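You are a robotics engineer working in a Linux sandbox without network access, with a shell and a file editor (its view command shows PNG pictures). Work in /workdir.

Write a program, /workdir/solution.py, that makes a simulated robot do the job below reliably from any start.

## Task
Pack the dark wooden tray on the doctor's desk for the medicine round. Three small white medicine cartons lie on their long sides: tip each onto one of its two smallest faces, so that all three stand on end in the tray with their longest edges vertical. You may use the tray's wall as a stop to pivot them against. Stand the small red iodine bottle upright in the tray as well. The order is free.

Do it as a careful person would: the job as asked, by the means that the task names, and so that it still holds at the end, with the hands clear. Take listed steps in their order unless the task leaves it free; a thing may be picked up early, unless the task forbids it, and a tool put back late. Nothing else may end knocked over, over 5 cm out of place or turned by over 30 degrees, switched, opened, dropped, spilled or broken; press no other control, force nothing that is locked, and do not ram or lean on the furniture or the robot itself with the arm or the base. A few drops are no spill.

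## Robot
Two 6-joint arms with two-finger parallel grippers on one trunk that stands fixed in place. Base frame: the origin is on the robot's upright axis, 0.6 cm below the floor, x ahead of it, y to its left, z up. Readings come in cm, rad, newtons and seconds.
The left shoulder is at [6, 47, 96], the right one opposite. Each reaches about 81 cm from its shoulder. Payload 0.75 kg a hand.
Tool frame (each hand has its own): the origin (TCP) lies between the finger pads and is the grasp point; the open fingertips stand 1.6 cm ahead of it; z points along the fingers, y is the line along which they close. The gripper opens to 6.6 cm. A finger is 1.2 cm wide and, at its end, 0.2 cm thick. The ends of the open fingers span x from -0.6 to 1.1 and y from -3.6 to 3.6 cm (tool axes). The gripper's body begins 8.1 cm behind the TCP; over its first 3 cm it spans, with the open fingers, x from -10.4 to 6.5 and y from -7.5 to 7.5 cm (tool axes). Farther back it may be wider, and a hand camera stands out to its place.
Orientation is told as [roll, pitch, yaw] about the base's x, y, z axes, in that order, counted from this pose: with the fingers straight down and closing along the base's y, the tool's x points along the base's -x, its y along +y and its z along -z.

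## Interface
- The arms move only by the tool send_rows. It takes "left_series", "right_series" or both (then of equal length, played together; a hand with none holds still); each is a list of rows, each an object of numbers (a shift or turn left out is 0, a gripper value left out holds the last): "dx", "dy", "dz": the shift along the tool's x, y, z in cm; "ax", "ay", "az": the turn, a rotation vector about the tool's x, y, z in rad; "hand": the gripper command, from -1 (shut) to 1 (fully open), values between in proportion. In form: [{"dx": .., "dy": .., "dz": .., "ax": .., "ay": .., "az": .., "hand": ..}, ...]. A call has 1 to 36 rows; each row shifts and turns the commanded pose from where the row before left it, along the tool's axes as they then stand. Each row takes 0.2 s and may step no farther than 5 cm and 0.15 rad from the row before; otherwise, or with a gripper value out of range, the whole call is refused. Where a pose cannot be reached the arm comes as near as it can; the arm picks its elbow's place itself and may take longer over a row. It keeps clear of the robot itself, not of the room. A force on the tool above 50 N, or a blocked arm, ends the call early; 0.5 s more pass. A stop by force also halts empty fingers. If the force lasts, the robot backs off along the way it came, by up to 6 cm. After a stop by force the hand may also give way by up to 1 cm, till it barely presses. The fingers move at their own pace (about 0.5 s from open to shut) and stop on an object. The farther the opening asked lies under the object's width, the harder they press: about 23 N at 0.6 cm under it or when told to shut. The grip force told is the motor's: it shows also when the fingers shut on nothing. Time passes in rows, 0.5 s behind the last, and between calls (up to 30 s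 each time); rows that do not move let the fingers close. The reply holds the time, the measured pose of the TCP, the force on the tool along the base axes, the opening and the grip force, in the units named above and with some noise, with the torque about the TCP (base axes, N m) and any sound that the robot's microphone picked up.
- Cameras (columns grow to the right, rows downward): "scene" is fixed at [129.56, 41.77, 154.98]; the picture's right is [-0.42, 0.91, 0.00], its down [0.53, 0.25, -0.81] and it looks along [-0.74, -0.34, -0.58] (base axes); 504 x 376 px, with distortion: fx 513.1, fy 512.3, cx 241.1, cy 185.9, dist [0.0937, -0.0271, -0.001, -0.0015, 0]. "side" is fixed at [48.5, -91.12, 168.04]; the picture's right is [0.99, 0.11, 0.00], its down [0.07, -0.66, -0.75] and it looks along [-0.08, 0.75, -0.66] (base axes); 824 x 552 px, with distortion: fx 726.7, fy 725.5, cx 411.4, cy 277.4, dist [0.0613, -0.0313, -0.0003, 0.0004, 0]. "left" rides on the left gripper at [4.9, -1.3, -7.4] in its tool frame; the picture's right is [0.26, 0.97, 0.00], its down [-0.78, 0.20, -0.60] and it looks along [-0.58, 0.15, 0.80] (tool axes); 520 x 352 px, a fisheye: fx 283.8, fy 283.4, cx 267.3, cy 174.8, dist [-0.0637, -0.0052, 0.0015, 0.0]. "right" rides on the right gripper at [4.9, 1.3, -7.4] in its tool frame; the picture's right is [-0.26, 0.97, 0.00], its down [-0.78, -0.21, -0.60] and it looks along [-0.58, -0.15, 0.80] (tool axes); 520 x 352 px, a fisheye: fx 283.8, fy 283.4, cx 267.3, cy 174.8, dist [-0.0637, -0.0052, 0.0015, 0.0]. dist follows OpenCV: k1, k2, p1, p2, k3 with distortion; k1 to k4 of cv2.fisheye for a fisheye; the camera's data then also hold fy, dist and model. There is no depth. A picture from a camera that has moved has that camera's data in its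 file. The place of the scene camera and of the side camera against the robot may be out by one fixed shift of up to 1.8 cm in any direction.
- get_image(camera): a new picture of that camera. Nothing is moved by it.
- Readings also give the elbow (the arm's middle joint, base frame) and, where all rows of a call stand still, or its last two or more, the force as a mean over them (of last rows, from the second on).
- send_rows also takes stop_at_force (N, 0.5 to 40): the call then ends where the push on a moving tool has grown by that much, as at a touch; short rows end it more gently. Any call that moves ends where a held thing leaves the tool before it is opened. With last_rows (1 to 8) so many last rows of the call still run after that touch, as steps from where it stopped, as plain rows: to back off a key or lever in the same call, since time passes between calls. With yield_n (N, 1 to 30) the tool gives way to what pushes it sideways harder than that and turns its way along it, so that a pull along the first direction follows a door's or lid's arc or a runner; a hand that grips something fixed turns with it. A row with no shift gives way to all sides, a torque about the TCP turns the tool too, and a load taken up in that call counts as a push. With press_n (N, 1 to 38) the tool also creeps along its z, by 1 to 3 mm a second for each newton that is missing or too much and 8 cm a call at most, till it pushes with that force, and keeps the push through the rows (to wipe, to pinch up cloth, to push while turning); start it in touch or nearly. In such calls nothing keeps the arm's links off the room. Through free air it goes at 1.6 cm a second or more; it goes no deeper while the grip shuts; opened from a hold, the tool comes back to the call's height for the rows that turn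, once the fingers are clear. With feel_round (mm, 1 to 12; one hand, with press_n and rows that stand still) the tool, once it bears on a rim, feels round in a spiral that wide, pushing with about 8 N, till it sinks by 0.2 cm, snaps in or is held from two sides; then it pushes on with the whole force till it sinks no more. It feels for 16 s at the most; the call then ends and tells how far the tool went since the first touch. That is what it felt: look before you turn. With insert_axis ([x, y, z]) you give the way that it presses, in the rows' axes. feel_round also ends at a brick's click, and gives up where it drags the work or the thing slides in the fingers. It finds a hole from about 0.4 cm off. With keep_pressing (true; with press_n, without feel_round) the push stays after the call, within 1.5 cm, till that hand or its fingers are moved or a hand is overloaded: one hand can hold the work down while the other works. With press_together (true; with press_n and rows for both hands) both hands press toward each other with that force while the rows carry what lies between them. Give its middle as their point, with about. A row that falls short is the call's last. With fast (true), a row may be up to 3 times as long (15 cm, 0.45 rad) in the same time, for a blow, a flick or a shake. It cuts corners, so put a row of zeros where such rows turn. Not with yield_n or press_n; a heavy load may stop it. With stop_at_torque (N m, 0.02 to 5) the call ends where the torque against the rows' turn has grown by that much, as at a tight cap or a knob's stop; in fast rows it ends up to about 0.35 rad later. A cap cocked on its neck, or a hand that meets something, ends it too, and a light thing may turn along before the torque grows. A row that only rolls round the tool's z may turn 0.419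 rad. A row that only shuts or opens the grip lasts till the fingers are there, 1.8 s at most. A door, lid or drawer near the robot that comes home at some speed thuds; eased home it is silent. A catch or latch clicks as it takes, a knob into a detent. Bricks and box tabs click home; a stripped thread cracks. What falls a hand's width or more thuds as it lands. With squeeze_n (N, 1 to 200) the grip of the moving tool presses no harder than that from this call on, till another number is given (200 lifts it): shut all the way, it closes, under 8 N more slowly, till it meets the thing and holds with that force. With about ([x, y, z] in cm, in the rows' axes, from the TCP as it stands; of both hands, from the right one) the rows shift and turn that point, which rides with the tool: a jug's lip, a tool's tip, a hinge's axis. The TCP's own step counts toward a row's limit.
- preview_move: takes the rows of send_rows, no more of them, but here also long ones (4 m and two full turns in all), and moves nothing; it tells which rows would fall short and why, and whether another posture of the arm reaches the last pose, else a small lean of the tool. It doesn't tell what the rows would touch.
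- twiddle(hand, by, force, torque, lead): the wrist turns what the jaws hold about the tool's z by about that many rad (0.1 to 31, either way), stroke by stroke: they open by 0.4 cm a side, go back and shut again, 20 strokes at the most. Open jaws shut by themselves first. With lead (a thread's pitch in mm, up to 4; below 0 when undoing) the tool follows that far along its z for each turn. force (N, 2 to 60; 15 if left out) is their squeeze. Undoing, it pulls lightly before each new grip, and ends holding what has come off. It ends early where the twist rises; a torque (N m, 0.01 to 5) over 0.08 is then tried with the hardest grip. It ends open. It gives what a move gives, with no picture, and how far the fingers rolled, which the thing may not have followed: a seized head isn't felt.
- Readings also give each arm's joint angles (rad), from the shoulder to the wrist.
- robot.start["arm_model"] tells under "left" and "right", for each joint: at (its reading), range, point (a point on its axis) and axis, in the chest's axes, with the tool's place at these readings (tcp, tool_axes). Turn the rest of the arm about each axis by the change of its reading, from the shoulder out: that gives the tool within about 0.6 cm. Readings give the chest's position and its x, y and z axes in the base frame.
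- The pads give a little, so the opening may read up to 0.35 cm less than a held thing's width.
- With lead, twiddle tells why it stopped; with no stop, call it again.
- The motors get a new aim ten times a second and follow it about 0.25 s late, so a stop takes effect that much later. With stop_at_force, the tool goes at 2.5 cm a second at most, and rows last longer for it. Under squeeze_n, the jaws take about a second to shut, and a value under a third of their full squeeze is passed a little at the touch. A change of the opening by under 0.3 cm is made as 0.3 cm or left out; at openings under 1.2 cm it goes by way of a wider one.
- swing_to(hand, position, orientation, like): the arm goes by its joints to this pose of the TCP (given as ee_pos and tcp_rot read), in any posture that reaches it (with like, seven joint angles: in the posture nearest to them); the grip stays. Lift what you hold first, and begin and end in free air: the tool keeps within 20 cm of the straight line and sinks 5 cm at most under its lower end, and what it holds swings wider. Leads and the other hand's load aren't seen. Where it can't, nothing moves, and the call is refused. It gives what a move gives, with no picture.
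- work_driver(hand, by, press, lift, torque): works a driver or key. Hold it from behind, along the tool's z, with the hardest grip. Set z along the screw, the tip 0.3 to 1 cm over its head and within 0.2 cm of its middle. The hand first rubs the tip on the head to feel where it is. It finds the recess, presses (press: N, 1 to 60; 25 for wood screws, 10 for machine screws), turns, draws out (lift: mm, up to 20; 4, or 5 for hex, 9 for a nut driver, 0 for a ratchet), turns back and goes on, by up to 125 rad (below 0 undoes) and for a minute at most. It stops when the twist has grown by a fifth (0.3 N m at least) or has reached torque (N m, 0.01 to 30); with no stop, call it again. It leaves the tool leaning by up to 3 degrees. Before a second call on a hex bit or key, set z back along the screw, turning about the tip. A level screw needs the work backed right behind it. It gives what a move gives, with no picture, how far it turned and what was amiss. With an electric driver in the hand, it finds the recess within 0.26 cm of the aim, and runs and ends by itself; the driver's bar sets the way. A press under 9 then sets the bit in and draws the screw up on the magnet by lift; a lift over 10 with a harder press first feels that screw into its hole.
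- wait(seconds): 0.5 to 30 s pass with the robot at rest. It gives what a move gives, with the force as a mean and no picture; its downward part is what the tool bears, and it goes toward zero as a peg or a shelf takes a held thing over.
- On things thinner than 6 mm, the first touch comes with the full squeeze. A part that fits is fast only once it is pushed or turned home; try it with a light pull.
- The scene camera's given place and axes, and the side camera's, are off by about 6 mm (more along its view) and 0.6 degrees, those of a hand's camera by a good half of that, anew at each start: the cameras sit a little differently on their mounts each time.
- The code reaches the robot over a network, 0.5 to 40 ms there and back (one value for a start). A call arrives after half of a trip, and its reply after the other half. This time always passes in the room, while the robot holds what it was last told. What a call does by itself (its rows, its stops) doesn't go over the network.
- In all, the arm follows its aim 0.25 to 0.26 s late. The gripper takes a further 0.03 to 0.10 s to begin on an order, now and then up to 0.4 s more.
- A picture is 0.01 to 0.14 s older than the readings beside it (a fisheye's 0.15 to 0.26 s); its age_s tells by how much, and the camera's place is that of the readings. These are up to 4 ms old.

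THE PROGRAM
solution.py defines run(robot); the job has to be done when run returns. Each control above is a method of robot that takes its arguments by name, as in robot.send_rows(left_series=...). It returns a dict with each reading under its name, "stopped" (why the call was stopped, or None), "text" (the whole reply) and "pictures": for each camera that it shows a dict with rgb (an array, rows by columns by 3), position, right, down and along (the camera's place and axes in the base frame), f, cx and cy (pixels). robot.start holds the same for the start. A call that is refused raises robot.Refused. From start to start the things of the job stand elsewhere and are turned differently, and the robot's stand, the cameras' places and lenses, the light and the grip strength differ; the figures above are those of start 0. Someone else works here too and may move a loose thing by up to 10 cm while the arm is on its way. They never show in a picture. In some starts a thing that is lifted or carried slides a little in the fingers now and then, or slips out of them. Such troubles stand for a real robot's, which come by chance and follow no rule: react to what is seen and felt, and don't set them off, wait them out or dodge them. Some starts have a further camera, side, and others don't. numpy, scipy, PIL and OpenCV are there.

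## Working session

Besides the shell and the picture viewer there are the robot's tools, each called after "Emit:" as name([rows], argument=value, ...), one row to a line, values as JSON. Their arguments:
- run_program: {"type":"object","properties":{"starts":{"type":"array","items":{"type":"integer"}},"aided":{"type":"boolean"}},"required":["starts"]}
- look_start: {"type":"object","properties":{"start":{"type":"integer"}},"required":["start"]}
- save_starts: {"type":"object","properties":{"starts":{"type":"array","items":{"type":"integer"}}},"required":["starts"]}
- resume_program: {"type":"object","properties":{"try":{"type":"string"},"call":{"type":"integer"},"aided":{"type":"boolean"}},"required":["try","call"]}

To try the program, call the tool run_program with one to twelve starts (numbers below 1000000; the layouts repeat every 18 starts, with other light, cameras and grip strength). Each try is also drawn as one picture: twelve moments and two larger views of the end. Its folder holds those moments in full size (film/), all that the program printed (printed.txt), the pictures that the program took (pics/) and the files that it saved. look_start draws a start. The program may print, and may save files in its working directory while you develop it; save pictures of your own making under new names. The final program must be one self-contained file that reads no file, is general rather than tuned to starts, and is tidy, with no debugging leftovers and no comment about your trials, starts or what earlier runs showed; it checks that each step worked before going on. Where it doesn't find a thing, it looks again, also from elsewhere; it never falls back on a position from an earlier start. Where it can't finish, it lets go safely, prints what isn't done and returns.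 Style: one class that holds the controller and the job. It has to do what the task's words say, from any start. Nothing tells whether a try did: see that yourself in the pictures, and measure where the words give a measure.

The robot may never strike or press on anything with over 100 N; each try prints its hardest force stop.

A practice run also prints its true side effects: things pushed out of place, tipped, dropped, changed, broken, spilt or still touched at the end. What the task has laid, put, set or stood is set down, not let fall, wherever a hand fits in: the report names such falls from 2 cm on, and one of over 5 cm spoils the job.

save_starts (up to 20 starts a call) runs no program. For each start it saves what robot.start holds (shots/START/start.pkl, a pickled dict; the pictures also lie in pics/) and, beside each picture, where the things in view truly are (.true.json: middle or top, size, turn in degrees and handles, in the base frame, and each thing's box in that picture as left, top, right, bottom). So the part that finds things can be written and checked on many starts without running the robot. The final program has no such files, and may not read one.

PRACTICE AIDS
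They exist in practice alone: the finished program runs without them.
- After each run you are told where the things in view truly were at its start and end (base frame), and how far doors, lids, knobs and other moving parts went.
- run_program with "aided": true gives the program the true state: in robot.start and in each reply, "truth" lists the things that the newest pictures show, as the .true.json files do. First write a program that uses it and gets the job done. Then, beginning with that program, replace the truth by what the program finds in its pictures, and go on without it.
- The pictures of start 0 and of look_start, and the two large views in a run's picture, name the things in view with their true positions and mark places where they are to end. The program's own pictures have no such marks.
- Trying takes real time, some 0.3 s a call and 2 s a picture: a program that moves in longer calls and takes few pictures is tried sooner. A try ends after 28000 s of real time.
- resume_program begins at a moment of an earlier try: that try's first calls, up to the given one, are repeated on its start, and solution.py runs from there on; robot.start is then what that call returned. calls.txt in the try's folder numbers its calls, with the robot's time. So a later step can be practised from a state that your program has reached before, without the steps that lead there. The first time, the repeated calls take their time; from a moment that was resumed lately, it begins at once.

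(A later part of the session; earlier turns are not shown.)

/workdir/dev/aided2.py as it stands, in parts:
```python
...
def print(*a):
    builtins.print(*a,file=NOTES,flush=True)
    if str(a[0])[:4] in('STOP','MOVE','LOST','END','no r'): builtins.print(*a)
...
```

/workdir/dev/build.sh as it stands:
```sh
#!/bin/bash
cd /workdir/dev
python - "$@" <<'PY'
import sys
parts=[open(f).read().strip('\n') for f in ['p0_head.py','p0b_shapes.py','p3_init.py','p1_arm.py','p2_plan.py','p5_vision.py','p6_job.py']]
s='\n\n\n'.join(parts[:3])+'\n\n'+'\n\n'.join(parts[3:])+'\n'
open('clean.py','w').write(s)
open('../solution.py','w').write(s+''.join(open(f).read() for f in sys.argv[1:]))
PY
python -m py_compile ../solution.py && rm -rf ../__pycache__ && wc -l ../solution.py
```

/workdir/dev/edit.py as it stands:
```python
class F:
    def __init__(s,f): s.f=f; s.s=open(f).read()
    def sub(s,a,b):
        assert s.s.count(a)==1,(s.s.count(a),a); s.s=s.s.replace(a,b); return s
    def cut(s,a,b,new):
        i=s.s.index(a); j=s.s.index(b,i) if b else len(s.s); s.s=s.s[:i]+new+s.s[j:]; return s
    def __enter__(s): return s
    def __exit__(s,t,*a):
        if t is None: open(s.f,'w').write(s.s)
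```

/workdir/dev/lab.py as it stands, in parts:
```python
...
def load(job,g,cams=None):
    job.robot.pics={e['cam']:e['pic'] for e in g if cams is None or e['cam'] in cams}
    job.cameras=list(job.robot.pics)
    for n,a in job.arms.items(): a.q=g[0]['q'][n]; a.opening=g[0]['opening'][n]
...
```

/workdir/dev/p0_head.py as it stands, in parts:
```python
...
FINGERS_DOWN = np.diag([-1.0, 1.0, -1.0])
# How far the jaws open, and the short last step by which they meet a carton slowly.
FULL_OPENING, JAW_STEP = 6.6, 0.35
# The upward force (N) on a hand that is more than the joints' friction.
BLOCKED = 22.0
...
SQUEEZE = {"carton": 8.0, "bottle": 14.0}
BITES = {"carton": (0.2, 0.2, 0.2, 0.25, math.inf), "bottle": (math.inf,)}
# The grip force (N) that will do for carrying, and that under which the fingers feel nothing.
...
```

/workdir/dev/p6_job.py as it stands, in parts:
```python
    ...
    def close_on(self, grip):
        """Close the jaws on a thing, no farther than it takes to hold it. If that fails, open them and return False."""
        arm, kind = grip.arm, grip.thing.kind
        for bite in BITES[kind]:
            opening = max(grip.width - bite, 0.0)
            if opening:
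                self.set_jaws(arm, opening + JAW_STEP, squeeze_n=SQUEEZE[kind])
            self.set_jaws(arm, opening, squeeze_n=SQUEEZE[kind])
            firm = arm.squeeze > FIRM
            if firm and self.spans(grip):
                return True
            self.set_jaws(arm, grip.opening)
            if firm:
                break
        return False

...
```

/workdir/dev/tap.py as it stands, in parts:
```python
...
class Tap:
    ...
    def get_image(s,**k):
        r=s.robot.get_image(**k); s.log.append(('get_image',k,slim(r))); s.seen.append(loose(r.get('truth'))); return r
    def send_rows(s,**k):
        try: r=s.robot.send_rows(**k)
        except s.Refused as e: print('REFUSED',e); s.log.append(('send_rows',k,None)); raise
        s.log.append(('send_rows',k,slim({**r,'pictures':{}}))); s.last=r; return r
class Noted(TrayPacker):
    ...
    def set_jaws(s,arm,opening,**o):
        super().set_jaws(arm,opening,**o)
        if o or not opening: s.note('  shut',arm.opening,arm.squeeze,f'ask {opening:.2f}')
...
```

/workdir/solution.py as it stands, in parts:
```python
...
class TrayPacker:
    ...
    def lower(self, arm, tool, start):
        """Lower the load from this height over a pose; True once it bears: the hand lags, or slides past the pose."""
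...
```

```bash
cd /workdir; cat > dev/sq12.py <<'EOF'
import numpy as np, time, pickle, cv2
def run(robot):
    s=robot.start
    arm='right' if s['right_ee_pos'][2]<s['left_ee_pos'][2] else 'left'
    out=[]; sign=[1]
    def rows(r,**k): return robot.send_rows(**{arm+'_series':r},**k)
    def shot():
        p=robot.get_image(camera=arm)['pictures'][arm]; return p.get('age_s'),p['rgb']
    def rd(r): return (r['clock'],r[arm+'_opening'],r[arm+'_gripper_force'],'crack' in r['text'],bool(r['stopped']))
    def film(tag,f,a,o,n,dt):
        rows([{'hand':a/3.3-1}]+[{'dx':0.0}]*2,squeeze_n=f); sign[0]*=-1
        r0=rows([{'hand':o/3.3-1,'dx':0.05*sign[0]}],squeeze_n=f); P=[]
        for _ in range(n): P.append(shot()); time.sleep(dt)
        r1=rows([{'dx':0.0}]); r2=rows([{'dx':0.0}]*3); P.append(shot())
        print(tag,f,a,o,rd(r0)[1:3],rd(r1)[1:],rd(r2)[1:3])
        out.append((tag,f,a,o,rd(r0),rd(r1),rd(r2),[(t,cv2.imencode('.jpg',p,[1,92])[1]) for t,p in P]))
    try:
        for c in ON: film('on',*c)
        rows([{'hand':1.0}]+[{'dx':0.0}]*2,squeeze_n=200); rows([{'dz':-1.0}]*8)
        for c in AIR: film('air',*c)
        for o in CAL: film('cal',200,6.6,o,0,0)
    finally:
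        for i,x in enumerate(out): pickle.dump(x,open(f'ts{i:02}.pkl','wb'))
EOF
(echo "ON=[(4,6.6,2.8,36,.02),(8,6.6,2.8,30,.02),(2,6.6,2.8,40,.03)];AIR=[(8,6.6,2.8,30,.02),(4,6.6,2.8,36,.02),(1,6.6,2.8,40,.05)];CAL=[2.2,2.6,3.0,3.5,4.2,5.2]"; cat dev/sq12.py) > solution.py
```

```text
(no output)
```

Emit:
resume_program(try="066_start106", call=61, aided=true)

```text
start 106: the program ran to its end; ended at 201 s after 274 calls; force stops 0; side effects: none; picture: runs/069_start106/film.png
truly, at the start (base frame, cm): medicine box middle [31.0, -6.0, 76.5], turned -11.0 degrees; wooden tray middle [51.3, 2.2, 77.1], turned -84.0 degrees; medicine box middle [29.7, 1.6, 76.5], turned -177.0 degrees; medicine box middle [31.1, 9.1, 76.5], turned -79.0 degrees; iodine bottle middle [36.0, 23.5, 78.2], turned -94.0 degrees; wooden tray top [51.3, 2.2, 75.3], turned -84.0 degrees; mouse mat middle [52.5, 3.0, 74.1], turned -154.0 degrees; desk upper drawer middle [41.5, 10.3, 59.3], slid to 0.0 (shut 0.0, open 33.0); keyboard nine key middle [65.5, 13.8, 75.8], slid to -0.0 (shut 0.0, open 0.2); keyboard six key middle [65.4, 15.9, 75.7], slid to -0.0 (shut 0.0, open 0.2); keyboard eight key middle [67.6, 13.9, 75.8], slid to -0.0 (shut 0.0, open 0.2)
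truly, at the end (base frame, cm): medicine box middle [30.6, -13.0, 76.5], turned -10.0 degrees; wooden tray middle [51.3, 2.2, 77.1], turned -84.0 degrees; medicine box middle [29.7, 1.6, 76.5], turned -177.0 degrees; medicine box middle [31.3, 9.1, 76.5], turned -80.0 degrees; iodine bottle middle [36.0, 23.5, 78.2], turned -94.0 degrees; wooden tray top [51.3, 2.2, 75.3], turned -84.0 degrees; mouse mat middle [52.5, 3.0, 74.1], turned -154.0 degrees; desk upper drawer middle [41.5, 10.3, 59.3], slid to 0.0 (shut 0.0, open 33.0); keyboard nine key middle [65.5, 13.8, 75.8], slid to -0.0 (shut 0.0, open 0.2); keyboard six key middle [65.4, 15.9, 75.7], slid to -0.0 (shut 0.0, open 0.2); keyboard three key middle [65.2, 18.0, 75.6], slid to -0.0 (shut 0.0, open 0.2); keyboard eight key middle [67.6, 13.9, 75.8], slid to -0.0 (shut 0.0, open 0.2); keyboard five key middle [67.5, 16.0, 75.7], slid to -0.0 (shut 0.0, open 0.2); keyboard two key middle [67.3, 18.1, 75.6], slid to -0.0 (shut 0.0, open 0.2); pen middle [66.6, 25.9, 74.5], turned -174.0 degrees; keyboard seven key middle [69.7, 14.1, 75.8], slid to -0.0 (shut 0.0, open 0.2)
truly, parts that move: desk upper drawer slides from 0 (shut) to 330 (open) mm: 0 at the start, 0 to 0 on the way, 0 at the end; keyboard nine key slides from 0 (shut) to 2 (open) mm: -0 at the start, -0 to -0 on the way, -0 at the end; keyboard six key slides from 0 (shut) to 2 (open) mm: -0 at the start, -0 to -0 on the way, -0 at the end; keyboard eight key slides from 0 (shut) to 2 (open) mm: -0 at the start, -0 to -0 on the way, -0 at the end; keyboard three key slides from 0 (shut) to 2 (open) mm: -0 at the start, -0 to -0 on the way, -0 at the end; keyboard five key slides from 0 (shut) to 2 (open) mm: -0 at the start, -0 to -0 on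 the way, -0 at the end; keyboard two key slides from 0 (shut) to 2 (open) mm: -0 at the start, -0 to -0 on the way, -0 at the end; keyboard seven key slides from 0 (shut) to 2 (open) mm: -0 at the start, -0 to -0 on the way, -0 at the end
on 4 6.6 2.8 (2.86, 3.7) (2.86, 3.5, False, False) (2.86, 4.1)
on 8 6.6 2.8 (2.81, 3.8) (2.81, 3.8, False, False) (2.81, 3.7)
on 2 6.6 2.8 (2.81, 3.1) (2.81, 3.3, False, True) (2.81, 3.7)
air 8 6.6 2.8 (2.69, 0.1) (2.69, 0.0, False, False) (2.69, 0.1)
air 4 6.6 2.8 (2.69, 0.0) (2.69, 0.0, False, False) (2.69, 0.1)
air 1 6.6 2.8 (2.69, 0.0) (2.69, 0.1, False, False) (2.69, 0.1)
cal 200 6.6 2.2 (2.16, 0.0) (2.16, 0.0, False, False) (2.16, 0.0)
cal 200 6.6 2.6 (2.57, 0.1) (2.57, 0.0, False, False) (2.57, 0.1)
cal 200 6.6 3.0 (2.95, 0.0) (2.95, 0.1, False, False) (2.95, 0.1)
cal 200 6.6 3.5 (3.46, 0.0) (3.46, 0.1, False, False) (3.46, 0.0)
cal 200 6.6 4.2 (4.15, 0.1) (4.15, 0.0, False, False) (4.15, 0.1)
cal 200 6.6 5.2 (5.16, 0.2) (5.16, 0.0, False, False) (5.16, 0.0)
```

```bash
cd /workdir; cp dev/clean_065.py solution.py; ls runs/069_start106 | tr '\n' ' '
```

```text
calls.txt film film.png pics printed.txt solution.py ts00.pkl ts01.pkl ts02.pkl ts03.pkl ts04.pkl ts05.pkl ts06.pkl ts07.pkl ts08.pkl ts09.pkl ts10.pkl ts11.pkl 
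```

```bash
cd /workdir; python - <<'EOF'
import pickle,glob,cv2,numpy as np
prev=None
for f in sorted(glob.glob('runs/069_start106/ts*.pkl'))[:7]:
    tag,sq,a,o,r0,r1,r2,P=pickle.load(open(f,'rb'))
    I=[cv2.GaussianBlur(cv2.imdecode(p,0).astype(np.float32),(0,0),2) for t,p in P]
    print(tag,sq,r0[0],r1[0],r2[0],'age',P[0][0],P[-1][0],[int((abs(i-I[-1])>20).sum()/100) for i in I[:14]])
EOF
sed -n '60,66p;98,104p' runs/069_start106/calls.txt | tr '\n' ';'; grep send_rows runs/069_start106/calls.txt | tail -52 | awk '{printf "%.1f ", $2-p; p=$2}'
```

```text
on 4 120.0 122.8 123.9 age 0.252 0.235 [305, 16, 0, 0, 0, 0, 221, 0, 97, 227, 0, 322, 0, 0]
on 8 129.7 132.1 133.2 age 0.253 0.238 [0, 232, 556, 234, 543, 255, 501, 531, 243, 430, 0, 0, 209, 457]
on 2 137.6 140.7 141.9 age 0.233 0.251 [0, 0, 0, 0, 0, 0, 0, 0, 0, 0, 0, 0, 0, 0]
air 8 150.2 152.6 153.7 age 0.24 0.248 [0, 0, 0, 0, 0, 0, 0, 0, 0, 0, 0, 0, 0, 0]
air 4 158.7 161.4 162.6 age 0.243 0.249 [0, 0, 0, 52, 0, 0, 0, 0, 0, 0, 48, 0, 0, 62]
air 1 167.5 171.7 172.8 age 0.243 0.239 [0, 0, 0, 0, 0, 0, 54, 443, 237, 160, 15, 0, 0, 0]
cal 200 175.6 176.3 177.4 age 0.249 0.249 [0]
60 113.5 s get_image;61 116.0 s send_rows;62 117.1 s send_rows;63 120.0 s send_rows;64 120.0 s get_image;65 120.1 s get_image;66 120.2 s get_image;98 122.0 s get_image;99 122.0 s get_image;100 122.8 s send_rows;101 123.9 s send_rows;102 124.0 s get_image;103 125.7 s send_rows;104 129.7 s send_rows;113.3 2.7 1.1 2.9 2.8 1.1 1.8 4.0 2.4 1.1 1.4 3.0 3.1 1.2 1.3 2.2 1.1 3.7 2.4 1.1 1.8 3.2 2.7 1.2 1.8 3.1 4.2 1.1 1.9 0.9 0.7 1.1 2.0 1.0 0.7 1.1 1.8 0.9 0.8 1.1 1.8 0.9 0.7 1.2 1.8 0.9 0.7 1.1 1.8 1.0 0.7 1.1 
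```

```bash
cd /workdir; for r in 036_start90 037_start84 039_start90; do echo "== $r"; sed -E "s/ stopped in row [0-9] \((right|left) hand\):/S/g; s/\{'squeeze_n': ([0-9.]+)\}/sq\1/; s/ heard: crack/C/g; s/ 2\.([0-9]+)[\/|]/ \1|/g" runs/$r/printed.txt | cut -c1-200; echo; done; echo; sed -n 1,14p runs/038_start89/solution.py | cut -c1-220; cut -c1-80 runs/038_start89/printed.txt
```

```text
== 036_start90

 6.6 2.8 sq4: 84|3.8 8|3.8 8|4.0 8|3.8 8|3.5 84|2.1 8|3.7 8|3.9 8|3.7 8|3.7 8|4.1 8|3.8 8|3.3 8|3.1 84|2.5 84|2.4 8|4.2 8|3.2 8|3.2 84|2.4 
 6.6 2.7 sq4: 8|3.9 8|3.4 84|2.3 8|3.7 8|3.5 8|3.3 8|4.1 8|3.7 84|2.8 8|3.8 8|4.0 8|4.2 72|1.4 64|4.8 72|1.0 72|0.8 72|0.7 72|1.2 64|4.8 72|0.6 
 6.6 2.6 sq4: 64|0.0CS  

== 037_start84

 6.6 2.8 sq4: 81|3.7S 81|3.3S 83|1.9 81|3.5S 79|3.5S 83|2.2 83|2.5 81|3.6S 83|1.9 79|3.5S 81|3.2S 81|3.5S 79|3.2S 81|3.5S 81|3.5S 79|3.8S 79|2.9S 83|2.3 79|3.1S 79|3.7 
 6.6 2.7 sq4: 79|3.6 7|1.0S 66|1.9 87|0.0 87|0.1 7|1.1 72|0.9 72|0.7 72|0.4 72|0.5 75|0.0 87|0.1 87|0.1 74|0.2 72|0.3 75|0.0 7|0.6 72|0.6 75|0.1 87|0.1 
 6.6 2.6 sq4: 64|2.7 6|0.1C 

== 039_start90

 8 2.8: 88|3.7 92|3.6 92|2.9 92|3.0 92|3.2 92|3.0 
 200 2.8: 92|3.2 92|3.1 92|2.6 80|0.9S 80|0.4 80|0.3 
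 8 2.76: 68|5.0 80|0.9 80|0.4 64|5.0 80|0.8 80|0.3 
 200 2.76: 80|0.0 80|0.1 80|0.0 80|0.0 80|0.0 80|0.1 
 8 2.72: 80|0.1 80|0.1 64|5.0 76|0.2 76|0.7 64|4.6 
 200 2.72: 72|0.7 76|0.0 76|0.4 76|0.3 76|0.0 76|0.1 
 8 2.68: 76|0.1 68|1.7 72|0.9 60|5.7 80|0.0 80|0.1 
 8 2.64: 80|0.1 80|0.0 80|0.1 80|0.0 80|0.0 80|0.0 
 8 2.6: 64|2.9 72|0.1 72|0.0 72|0.1 72|0.1 72|0.0 
 8 2.55: 60|4.9 52|0.0SC 


import numpy as np
def run(robot):
    s=robot.start
    arm='right' if s['right_ee_pos'][2]<s['left_ee_pos'][2] else 'left'
    oth='left' if arm=='right' else 'right'
    def go(o,**k):
        rows=[{'hand':o/3.3-1}]+[{'dx':0.0}]*3
        r=robot.send_rows(**{arm+'_series':rows,oth+'_series':rows},**k)
        return f"{r[oth+'_opening']:.2f}|{r[arm+'_gripper_force']:.0f}"+'S'*bool(r['stopped'])+'C'*('crack' in r['text'])
    for f in (200,8,6,4):
        for a in (3.05,3.2,3.4,4.3):
            print(f,a,*[(go(4.5,squeeze_n=200),go(a),go(2.72,squeeze_n=f))[2] for _ in range(8)])
    go(6.6)
    robot.send_rows(**{arm+'_series':[{'dz':-1.0}]*7})
200 3.05 2.70|7 2.70|6 2.70|6 2.70|6 2.70|6 2.70|6 2.70|6 2.70|6
200 3.2 2.70|7 2.70|6 2.70|6 2.70|7 2.70|6 2.70|7 2.70|7 2.70|6
200 3.4 2.70|6 2.70|6 2.70|6 2.70|6 2.70|6 2.70|6 2.70|6 2.70|6
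200 4.3 2.70|6 2.70|7 2.70|6 2.70|7 2.70|6 2.70|7 2.70|6 2.70|6
8 3.05 2.70|6 2.70|6 2.70|6 2.70|6 2.70|6 2.70|6 2.70|6 2.70|6
8 3.2 2.70|6 2.90|6 2.90|6 2.90|6 2.90|6 2.90|7 2.72|6 2.72|6
8 3.4 2.72|6 2.72|6 2.72|6 2.72|6 2.72|7 2.72|6 2.72|6 2.72|7
8 4.3 2.72|6 2.72|6 2.72|6 2.72|6 2.72|6 2.72|6 2.72|6 2.72|6
6 3.05 2.72|5 2.72|4 2.72|4 2.72|5 2.72|4 2.72|4 2.72|4 2.72|5
6 3.2 2.62|6 2.62|5 2.62|5 2.72|6 2.62|6 2.62|6 2.62|5 2.62|6
6 3.4 2.82|4 2.82|4 2.84|5 2.78|4 2.78|3 2.78|4 2.78|5 2.78|6
6 4.3 2.68|5 2.68|6 2.68|6 2.68|5 2.72|6 2.72|5 2.72|6 2.80|4
4 3.05 2.60|4 2.60|4 2.60|4 2.60|5 2.60|4 2.72|4 2.60|4 2.60|4
4 3.2 2.80|5 2.80|3 2.80|4 2.80|4 2.60|2 2.80|4 2.60|4 2.80|3
4 3.4 2.72|5 2.80|4 2.80|6 2.72|5 2.84|4 2.84|6 2.84|6 2.84|4
4 4.3 2.74|2 2.84|5 2.84|6 2.72|4 2.72|6 2.64|5 2.72|4 2.72|2
```

```bash
cd /workdir; cat > dev/sq13.py <<'EOF'
import numpy as np
def run(robot):
    s=robot.start
    arm='right' if s['right_ee_pos'][2]<s['left_ee_pos'][2] else 'left'
    oth='left' if arm=='right' else 'right'
    def go(o,f,h=arm):
        r=robot.send_rows(**{h+'_series':[{'hand':o/3.3-1}]+[{'dx':0.0}]*3},squeeze_n=f)
        return r[h+'_opening'],r[h+'_gripper_force'],'S'*bool(r['stopped'])+'C'*('crack' in r['text'])
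    for f,D in AIR:
        print('air',f,end=':')
        for d in D:
            X=[]
            for _ in range(4):
                go(4.5,200,oth); a=go(3.2,200,oth)[0]; X.append(f'{100*(a-go(3.2-d,f,oth)[0]):.0f}')
            print(f' {d}>'+','.join(X),end='')
        print()
    sign=1
    for a,d,f,n in CASES:
        print('\n',a,d,f,end=': ')
        for _ in range(n):
            X=[go(a,200),go(a-d,f),go(6.6,f)]
            print(f'{100*X[0][0]-300:.0f}{X[0][2]}>{100*X[1][0]-200:.0f}|{X[1][1]:.1f}{X[1][2]}{X[2][2].lower()}',end=' ')
            if any('C' in x[2] for x in X): return
            sign=-sign; robot.send_rows(**{arm+'_series':[{'dy':0.3*sign,'az':0.02*sign}]*3})
EOF
(echo "D=[.03,.06,.1,.14,.17,.2,.25];AIR=[(8,D),(12,D),(200,D)];CASES=[(3.25,.2,8,14),(3.2,.2,8,14)]"; cat dev/sq13.py) > solution.py
```

```text
(no output)
```

Emit:
resume_program(try="066_start106", call=61, aided=true)

```text
start 106: the program ran to its end; ended at 649 s after 364 calls; force stops 0; side effects: none; picture: runs/070_start106/film.png
truly, at the start (base frame, cm): medicine box middle [31.0, -6.0, 76.5], turned -11.0 degrees; wooden tray middle [51.3, 2.2, 77.1], turned -84.0 degrees; medicine box middle [29.7, 1.6, 76.5], turned -177.0 degrees; medicine box middle [31.1, 9.1, 76.5], turned -79.0 degrees; iodine bottle middle [36.0, 23.5, 78.2], turned -94.0 degrees; wooden tray top [51.3, 2.2, 75.3], turned -84.0 degrees; mouse mat middle [52.5, 3.0, 74.1], turned -154.0 degrees; desk upper drawer middle [41.5, 10.3, 59.3], slid to 0.0 (shut 0.0, open 33.0); keyboard nine key middle [65.5, 13.8, 75.8], slid to -0.0 (shut 0.0, open 0.2); keyboard six key middle [65.4, 15.9, 75.7], slid to -0.0 (shut 0.0, open 0.2); keyboard eight key middle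 [67.6, 13.9, 75.8], slid to -0.0 (shut 0.0, open 0.2)
truly, at the end (base frame, cm): medicine box middle [30.6, -13.0, 76.5], turned -10.0 degrees; wooden tray middle [51.3, 2.2, 77.1], turned -84.0 degrees; medicine box middle [29.7, 1.6, 76.5], turned -177.0 degrees; medicine box middle [31.7, 11.3, 76.5], turned -77.0 degrees; iodine bottle middle [36.0, 23.5, 78.2], turned -94.0 degrees; wooden tray top [51.3, 2.2, 75.3], turned -84.0 degrees; desk upper drawer middle [41.5, 10.3, 59.3], slid to 0.0 (shut 0.0, open 33.0); mouse mat middle [52.5, 3.0, 74.1], turned -154.0 degrees; keyboard nine key middle [65.5, 13.8, 75.8], slid to -0.0 (shut 0.0, open 0.2); keyboard six key middle [65.4, 15.9, 75.7], slid to -0.0 (shut 0.0, open 0.2); keyboard three key middle [65.2, 18.0, 75.6], slid to -0.0 (shut 0.0, open 0.2); keyboard eight key middle [67.6, 13.9, 75.8], slid to -0.0 (shut 0.0, open 0.2); keyboard five key middle [67.5, 16.0, 75.7], slid to -0.0 (shut 0.0, open 0.2); keyboard two key middle [67.3, 18.1, 75.6], slid to -0.0 (shut 0.0, open 0.2); keyboard seven key middle [69.7, 14.1, 75.8], slid to -0.0 (shut 0.0, open 0.2); keyboard four key middle [69.6, 16.2, 75.7], slid to -0.0 (shut 0.0, open 0.2)
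truly, parts that move: desk upper drawer slides from 0 (shut) to 330 (open) mm: 0 at the start, 0 to 0 on the way, 0 at the end; keyboard nine key slides from 0 (shut) to 2 (open) mm: -0 at the start, -0 to -0 on the way, -0 at the end; keyboard six key slides from 0 (shut) to 2 (open) mm: -0 at the start, -0 to -0 on the way, -0 at the end; keyboard eight key slides from 0 (shut) to 2 (open) mm: -0 at the start, -0 to -0 on the way, -0 at the end; keyboard three key slides from 0 (shut) to 2 (open) mm: -0 at the start, -0 to -0 on the way, -0 at the end; keyboard five key slides from 0 (shut) to 2 (open) mm: -0 at the start, -0 to -0 on the way, -0 at the end; keyboard two key slides from 0 (shut) to 2 (open) mm: -0 at the start, -0 to -0 on the way, -0 at the end; keyboard seven key slides from 0 (shut) to 2 (open) mm: -0 at the start, -0 to -0 on the way, -0 at the end
air 8: 0.03>0,0,0,0 0.06>0,0,0,0 0.1>0,0,0,0 0.14>0,0,0,0 0.17>0,0,0,0 0.2>29,29,29,29 0.25>29,29,29,29
air 12: 0.03>0,0,0,0 0.06>0,0,0,0 0.1>0,0,0,0 0.14>0,0,0,0 0.17>0,0,0,0 0.2>29,29,29,29 0.25>29,29,29,29
air 200: 0.03>0,0,0,0 0.06>0,0,0,0 0.1>0,0,0,0 0.14>0,0,0,0 0.17>0,0,0,0 0.2>29,29,29,29 0.25>29,29,29,29

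 3.25 0.2 8: 19>119|0.0 19>119|0.0 19>119|0.1 19>119|0.2 19>119|0.2 19>119|0.1 19>119|0.0 19>119|0.1 19>119|0.0 19>119|0.0 19>119|0.1 19>119|0.1 19>119|0.0 19>119|0.0 
 3.2 0.2 8: 19>95|1.8 17>117|0.0 17>117|0.1 17>117|0.0 17>117|0.1 17>117|0.0 17>117|0.0 17>117|0.1 17>117|0.0 17>117|0.2 17>117|0.1 17>117|0.1 17>117|0.1 17>117|0.0
```

```bash
cd /workdir; cp dev/clean_065.py solution.py
```

```text
(no output)
```

```bash
cd /workdir; sed -i 's/X=\[go(a,200),go(a-d,f),go(6.6,f)\]/X=[go(a,200)]; X+=[go(X[0][0]-d,f),go(6.6,f)]/' dev/sq13.py
(echo "AIR=[];CASES=[(3.24,.21,8,20),(3.18,.21,8,20),(3.13,.21,8,20)]"; cat dev/sq13.py) > solution.py
```

```text
(no output)
```

Emit:
resume_program(try="066_start106", call=61, aided=true)

```text
start 106: the program ran to its end; ended at 471 s after 240 calls; force stops 0; side effects: none; picture: runs/071_start106/film.png
truly, at the start (base frame, cm): medicine box middle [31.0, -6.0, 76.5], turned -11.0 degrees; wooden tray middle [51.3, 2.2, 77.1], turned -84.0 degrees; medicine box middle [29.7, 1.6, 76.5], turned -177.0 degrees; medicine box middle [31.1, 9.1, 76.5], turned -79.0 degrees; iodine bottle middle [36.0, 23.5, 78.2], turned -94.0 degrees; wooden tray top [51.3, 2.2, 75.3], turned -84.0 degrees; mouse mat middle [52.5, 3.0, 74.1], turned -154.0 degrees; desk upper drawer middle [41.5, 10.3, 59.3], slid to 0.0 (shut 0.0, open 33.0); keyboard nine key middle [65.5, 13.8, 75.8], slid to -0.0 (shut 0.0, open 0.2); keyboard six key middle [65.4, 15.9, 75.7], slid to -0.0 (shut 0.0, open 0.2); keyboard eight key middle [67.6, 13.9, 75.8], slid to -0.0 (shut 0.0, open 0.2)
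truly, at the end (base frame, cm): medicine box middle [30.6, -13.0, 76.5], turned -10.0 degrees; wooden tray middle [51.3, 2.2, 77.1], turned -84.0 degrees; medicine box middle [29.7, 1.6, 76.5], turned -177.0 degrees; medicine box middle [31.2, 13.3, 76.5], turned -74.0 degrees; iodine bottle middle [36.0, 23.5, 78.2], turned -94.0 degrees; wooden tray top [51.3, 2.2, 75.3], turned -84.0 degrees; desk upper drawer middle [41.5, 10.3, 59.3], slid to 0.0 (shut 0.0, open 33.0); mouse mat middle [52.5, 3.0, 74.1], turned -154.0 degrees; keyboard nine key middle [65.5, 13.8, 75.8], slid to -0.0 (shut 0.0, open 0.2); keyboard six key middle [65.4, 15.9, 75.7], slid to -0.0 (shut 0.0, open 0.2); keyboard three key middle [65.2, 18.0, 75.6], slid to -0.0 (shut 0.0, open 0.2); keyboard eight key middle [67.6, 13.9, 75.8], slid to -0.0 (shut 0.0, open 0.2); keyboard five key middle [67.5, 16.0, 75.7], slid to -0.0 (shut 0.0, open 0.2); keyboard two key middle [67.3, 18.1, 75.6], slid to -0.0 (shut 0.0, open 0.2); keyboard seven key middle [69.7, 14.1, 75.8], slid to -0.0 (shut 0.0, open 0.2); keyboard four key middle [69.6, 16.2, 75.7], slid to -0.0 (shut 0.0, open 0.2)
truly, parts that move: desk upper drawer slides from 0 (shut) to 330 (open) mm: 0 at the start, 0 to 0 on the way, 0 at the end; keyboard nine key slides from 0 (shut) to 2 (open) mm: -0 at the start, -0 to -0 on the way, -0 at the end; keyboard six key slides from 0 (shut) to 2 (open) mm: -0 at the start, -0 to -0 on the way, -0 at the end; keyboard eight key slides from 0 (shut) to 2 (open) mm: -0 at the start, -0 to -0 on the way, -0 at the end; keyboard three key slides from 0 (shut) to 2 (open) mm: -0 at the start, -0 to -0 on the way, -0 at the end; keyboard five key slides from 0 (shut) to 2 (open) mm: -0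 at the start, -0 to -0 on the way, -0 at the end; keyboard two key slides from 0 (shut) to 2 (open) mm: -0 at the start, -0 to -0 on the way, -0 at the end; keyboard seven key slides from 0 (shut) to 2 (open) mm: -0 at the start, -0 to -0 on the way, -0 at the end

 3.24 0.21 8: 19>95|1.7 26>100|1.1 29>100|0.5 19>95|1.2 19>95|1.9 26>98|0.0 29>100|0.1 19>95|1.3 19>95|2.7 26>98|1.2 29>100|0.4 19>95|1.5 19>95|1.9 26>98|0.5 29>100|0.8 19>95|1.3 19>95|1.7 26>98|0.6 29>100|0.6 19>95|1.1 
 3.18 0.21 8: 19>95|2.2 17>93|1.6 19>95|1.7 17>93|2.0 19>98|2.2 17>93|2.0 19>98|2.4 17>93|2.1 19>95|1.8 17>93|2.5 19>95|1.7 17>95|3.0 19>95|1.6 17>93|2.3 19>95|1.7 17>93|2.9 19>95|2.0 17>93|2.1 19>95|1.7 17>93|2.3 
 3.13 0.21 8: 10>90|3.2S 10>90|3.8 10>88|2.9 7>88|3.6 10>88|2.5 17>93|1.5 10>88|2.5 7>88|3.6 10>88|2.8 17>93|1.5 10>88|2.4 17>90|1.9 10>88|2.1 17>90|0.7 10>88|1.7 17>90|0.7 10>86|2.4 17>88|1.5 10>78|0.0 10>86|1.9
```

```bash
cd /workdir; cp dev/clean_065.py solution.py
```

```text
(no output)
```

```bash
cd /workdir; (echo "AIR=[];CASES=[(3.17,.21,8,20),(3.13,.21,8,20)]"; cat dev/sq13.py) > solution.py
```

```text
(no output)
```

Emit:
resume_program(try="064_start65", call=32, aided=true)

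```text
start 65: the program ran to its end; ended at 280 s after 160 calls; force stops 0; side effects: none; picture: runs/072_start65/film.png
truly, at the start (base frame, cm): medicine box middle [28.3, -18.5, 76.6], turned 16.0 degrees; wooden tray middle [51.7, -5.4, 77.3], turned -94.0 degrees; medicine box middle [33.6, -6.1, 76.6], turned 74.0 degrees; medicine box middle [27.9, 0.8, 76.6], turned 96.0 degrees; iodine bottle middle [36.7, 18.3, 78.3], turned -70.0 degrees; wooden tray top [51.7, -5.4, 75.4], turned -94.0 degrees; keyboard six key middle [67.9, 5.7, 75.8], slid to -0.0 (shut 0.0, open 0.2); keyboard nine key middle [67.7, 3.6, 75.9], slid to -0.0 (shut 0.0, open 0.2); keyboard three key middle [68.1, 7.8, 75.7], slid to -0.0 (shut 0.0, open 0.2)
truly, at the end (base frame, cm): medicine box middle [33.7, -17.7, 76.6], turned 13.0 degrees; wooden tray middle [51.7, -5.4, 77.3], turned -94.0 degrees; medicine box middle [33.6, -6.1, 76.6], turned 74.0 degrees; medicine box middle [27.9, 0.8, 76.6], turned 96.0 degrees; iodine bottle middle [36.7, 18.3, 78.3], turned -70.0 degrees; wooden tray top [51.7, -5.4, 75.4], turned -94.0 degrees
truly, parts that move: keyboard six key slides from 0 (shut) to 2 (open) mm: -0 at the start, -0 to -0 on the way, -0 at the end; keyboard nine key slides from 0 (shut) to 2 (open) mm: -0 at the start, -0 to -0 on the way, -0 at the end; keyboard three key slides from 0 (shut) to 2 (open) mm: -0 at the start, -0 to -0 on the way, -0 at the end

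 3.17 0.21 8: 19>94|1.4 15>94|2.7 19>94|1.6 15>94|2.7 19>94|1.8 15>94|2.8 19>94|2.1 15>93|3.3 19>94|2.1 15>94|2.3 19>96|1.9 15>94|2.6 19>96|1.8 15>94|3.0 19>96|1.9 15>94|2.7 19>96|2.8 17>94|3.0 19>96|1.9 15>94|2.8 
 3.13 0.21 8: 10>93|3.6 10>93|3.8 10>93|3.0 10>91|3.2 10>91|3.4 10>91|3.0 10>87|1.7 15>87|0.2 17>87|0.0 17>87|0.1 17>87|0.0 17>87|0.0 17>87|0.0 17>87|0.1 17>87|0.0 17>87|0.0 17>87|0.0 17>87|0.1 17>87|0.1 17>87|0.0
```

Emit:
resume_program(try="064_start84", call=86, aided=true)

```text
start 84: the program ran to its end; ended at 386 s after 160 calls; force stops 0; side effects: none; picture: runs/073_start84/film.png
truly, at the start (base frame, cm): medicine box middle [32.4, -12.3, 77.2], turned 64.0 degrees; wooden tray middle [49.8, -2.0, 77.9], turned -91.0 degrees; medicine box middle [27.9, -1.4, 77.2], turned -162.0 degrees; medicine box middle [28.2, 7.1, 77.2], turned 108.0 degrees; iodine bottle middle [29.6, 18.1, 79.0], turned -51.0 degrees; wooden tray top [49.8, -2.0, 76.0], turned -91.0 degrees; mouse mat middle [51.1, -1.4, 74.9], turned -161.0 degrees; keyboard three key middle [65.4, 12.1, 76.4], slid to -0.0 (shut 0.0, open 0.2); keyboard six key middle [65.3, 10.0, 76.5], slid to -0.0 (shut 0.0, open 0.2); keyboard nine key middle [65.2, 7.9, 76.6], slid to -0.0 (shut 0.0, open 0.2); keyboard two key middle [67.5, 12.0, 76.4], slid to -0.0 (shut 0.0, open 0.2); keyboard five key middle [67.4, 9.9, 76.5], slid to -0.0 (shut 0.0, open 0.2); keyboard eight key middle [67.3, 7.8, 76.6], slid to -0.0 (shut 0.0, open 0.2); pen middle [67.6, 19.9, 75.2], turned 179.0 degrees; keyboard zero key middle [69.6, 14.0, 76.3], slid to -0.0 (shut 0.0, open 0.2); keyboard one key middle [69.6, 11.9, 76.4], slid to -0.0 (shut 0.0, open 0.2)
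truly, at the end (base frame, cm): medicine box middle [51.1, 5.8, 79.9], turned -178.0 degrees; wooden tray middle [49.8, -2.0, 77.9], turned -91.0 degrees; medicine box middle [28.0, -2.0, 77.2], turned -165.0 degrees; medicine box middle [28.5, 3.8, 77.2], turned 112.0 degrees; iodine bottle middle [29.6, 18.1, 79.0], turned -51.0 degrees; wooden tray top [49.8, -2.0, 76.0], turned -91.0 degrees; desk upper drawer middle [40.9, 7.1, 60.0], slid to 0.0 (shut 0.0, open 33.0); mouse mat middle [51.1, -1.4, 74.9], turned -161.0 degrees; keyboard nine key middle [65.2, 7.9, 76.6], slid to -0.0 (shut 0.0, open 0.2); keyboard six key middle [65.3, 10.0, 76.5], slid to -0.0 (shut 0.0, open 0.2); keyboard three key middle [65.4, 12.1, 76.4], slid to -0.0 (shut 0.0, open 0.2); desk lower drawer middle [40.9, 7.5, 41.5], slid to 0.0 (shut 0.0, open 33.0); keyboard eight key middle [67.3, 7.8, 76.6], slid to -0.0 (shut 0.0, open 0.2); keyboard five key middle [67.4, 9.9, 76.5], slid to -0.0 (shut 0.0, open 0.2); keyboard two key middle [67.5, 12.0, 76.4], slid to -0.0 (shut 0.0, open 0.2); keyboard seven key middle [69.4, 7.7, 76.6], slid to -0.0 (shut 0.0, open 0.2)
truly, parts that move: keyboard three key slides from 0 (shut) to 2 (open) mm: -0 at the start, -0 to -0 on the way, -0 at the end; keyboard six key slides from 0 (shut) to 2 (open) mm: -0 at the start, -0 to -0 on the way, -0 at the end; keyboard nine key slides from 0 (shut) to 2 (open) mm: -0 at the start, -0 to -0 on the way, -0 at the end; keyboard two key slides from 0 (shut) to 2 (open) mm: -0 at the start, -0 to -0 on the way, -0 at the end; keyboard five key slides from 0 (shut) to 2 (open) mm: -0 at the start, -0 to -0 on the way, -0 at the end; keyboard eight key slides from 0 (shut) to 2 (open) mm: -0 at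 the start, -0 to -0 on the way, -0 at the end; keyboard zero key slides from 0 (shut) to 2 (open) mm: -0 at the start, -0 to -0 on the way, -0 at the end; keyboard one key slides from 0 (shut) to 2 (open) mm: -0 at the start, -0 to -0 on the way, -0 at the end

 3.17 0.21 8: 19>94|1.8 19>94|2.3 15>93|2.1 19>94|1.8 19>94|2.1 19>94|1.8 15>93|2.2 19>96|2.5 15>93|2.8 19>94|2.3 15>93|2.5 19>94|1.7 15>94|3.0S 15>93|2.1 19>96|2.5 17>94|2.2 19>98|2.3 17>94|2.2 19>94|1.5 19>96|1.9 
 3.13 0.21 8: 15>94|3.1 10>91|3.4S 10>91|3.3S 10>89|2.9 8>89|3.2S 17>93|2.0 10>87|2.7 17>93|1.1 10>89|2.6 8>89|2.6S 17>93|2.5 10>89|2.5 17>93|1.5 10>89|2.5 8>89|2.9S 17>94|2.3 15>91|1.2 10>89|3.0 10>87|2.8 17>91|1.4
```

Emit:
resume_program(try="064_start90", call=37, aided=true)

```text
start 90: the program ran to its end; ended at 284 s after 160 calls; force stops 0; side effects: none; picture: runs/074_start90/film.png
truly, at the start (base frame, cm): medicine box middle [41.1, -18.9, 77.1], turned 51.0 degrees; wooden tray middle [59.0, 1.8, 77.8], turned -87.0 degrees; medicine box middle [38.2, -5.0, 77.1], turned 57.0 degrees; medicine box middle [41.1, 5.0, 77.1], turned 63.0 degrees; iodine bottle middle [36.0, 12.6, 78.8], turned -72.0 degrees; wooden tray top [59.0, 1.8, 75.9], turned -87.0 degrees; mouse mat middle [60.3, 2.5, 74.7], turned -157.0 degrees
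truly, at the end (base frame, cm): medicine box middle [41.1, -18.9, 77.1], turned 51.0 degrees; wooden tray middle [59.0, 1.8, 77.8], turned -87.0 degrees; medicine box middle [38.2, -5.0, 77.1], turned 57.0 degrees; medicine box middle [41.1, 8.7, 77.1], turned 65.0 degrees; iodine bottle middle [36.0, 12.6, 78.8], turned -72.0 degrees; wooden tray top [59.0, 1.8, 75.9], turned -87.0 degrees; mouse mat middle [60.3, 2.5, 74.7], turned -157.0 degrees; desk upper drawer middle [49.6, 10.3, 59.9], slid to 0.0 (shut 0.0, open 33.0); keyboard nine key middle [73.7, 12.7, 76.4], slid to -0.0 (shut 0.0, open 0.2); keyboard six key middle [73.7, 14.8, 76.3], slid to -0.0 (shut 0.0, open 0.2); keyboard three key middle [73.6, 16.9, 76.2], slid to -0.0 (shut 0.0, open 0.2); keyboard eight key middle [75.8, 12.8, 76.4], slid to -0.0 (shut 0.0, open 0.2); keyboard five key middle [75.8, 14.9, 76.3], slid to -0.0 (shut 0.0, open 0.2); keyboard two key middle [75.7, 17.0, 76.2], slid to -0.0 (shut 0.0, open 0.2); desk lower drawer middle [49.6, 10.7, 41.4], slid to 0.0 (shut 0.0, open 33.0); keyboard seven key middle [77.9, 12.8, 76.4], slid to -0.0 (shut 0.0, open 0.2)
truly, parts that move: desk upper drawer slides from 0 (shut) to 330 (open) mm: 0 at the start, 0 to 0 on the way, 0 at the end; keyboard nine key slides from 0 (shut) to 2 (open) mm: -0 at the start, -0 to -0 on the way, -0 at the end; keyboard six key slides from 0 (shut) to 2 (open) mm: -0 at the start, -0 to -0 on the way, -0 at the end; keyboard three key slides from 0 (shut) to 2 (open) mm: -0 at the start, -0 to -0 on the way, -0 at the end; keyboard eight key slides from 0 (shut) to 2 (open) mm: -0 at the start, -0 to -0 on the way, -0 at the end; keyboard five key slides from 0 (shut) to 2 (open) mm: -0 at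 the start, -0 to -0 on the way, -0 at the end; keyboard two key slides from 0 (shut) to 2 (open) mm: -0 at the start, -0 to -0 on the way, -0 at the end; keyboard seven key slides from 0 (shut) to 2 (open) mm: -0 at the start, -0 to -0 on the way, -0 at the end

 3.17 0.21 8: 20>96|1.4 20>104|4.4 20>100|3.2S 20>100|4.1 20>104|3.5 20>96|2.2 20>104|3.8 20>100|3.3 20>104|3.9 20>96|2.5 16>100|3.6 20>96|2.4 20>100|2.9S 20>96|1.7 16>96|3.4S 16>92|2.3 20>96|1.3 16>88|1.2 20>88|0.0 20>92|0.3 
 3.13 0.21 8: 12>80|0.0 12>88|1.9 16>88|0.0 16>88|1.4 12>80|0.1 12>88|2.3 16>88|0.0 16>88|0.5 8>80|0.1 8>88|1.9 16>88|0.1 16>88|1.2 8>80|0.0 8>88|2.6 16>88|0.0 16>88|1.2 8>80|0.1 8>88|1.7 16>88|0.0 16>88|1.1
```

```bash
cd /workdir; cp dev/clean_065.py solution.py
```

```text
(no output)
```

```bash
cd /workdir/dev; python - <<'EOF'
from edit import F
with F('p0_head.py') as f:
    f.sub('''# How far the jaws open, and the short last step by which they meet a carton slowly.
FULL_OPENING, JAW_STEP = 6.6, 0.35
''','''# How far the jaws open, the shortest step that they make, and a change to ask for that gives just one such step.
FULL_OPENING, JAW_STEP, JAW_NUDGE = 6.6, 0.3, 0.21
# The squeeze (N) that lifts the limit, so that the jaws go exactly to the opening asked.
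NO_LIMIT = 200.0
''')
    f.sub('"carton": (0.2, 0.2, 0.2, 0.25, math.inf)','"carton": (0.16, 0.18, 0.2, 0.24, math.inf)')
with F('p6_job.py') as f:
    f.sub('''            opening = max(grip.width - bite, 0.0)
            if opening:
                self.set_jaws(arm, opening + JAW_STEP, squeeze_n=SQUEEZE[kind])
            self.set_jaws(arm, opening, squeeze_n=SQUEEZE[kind])
''','''            gently = bite < grip.width
            if gently:
                self.set_jaws(arm, grip.width - bite + JAW_STEP, squeeze_n=NO_LIMIT)
            self.set_jaws(arm, arm.opening - JAW_NUDGE if gently else 0.0, squeeze_n=SQUEEZE[kind])
''')
EOF
./build.sh tap.py
```

```text
1484 ../solution.py
```

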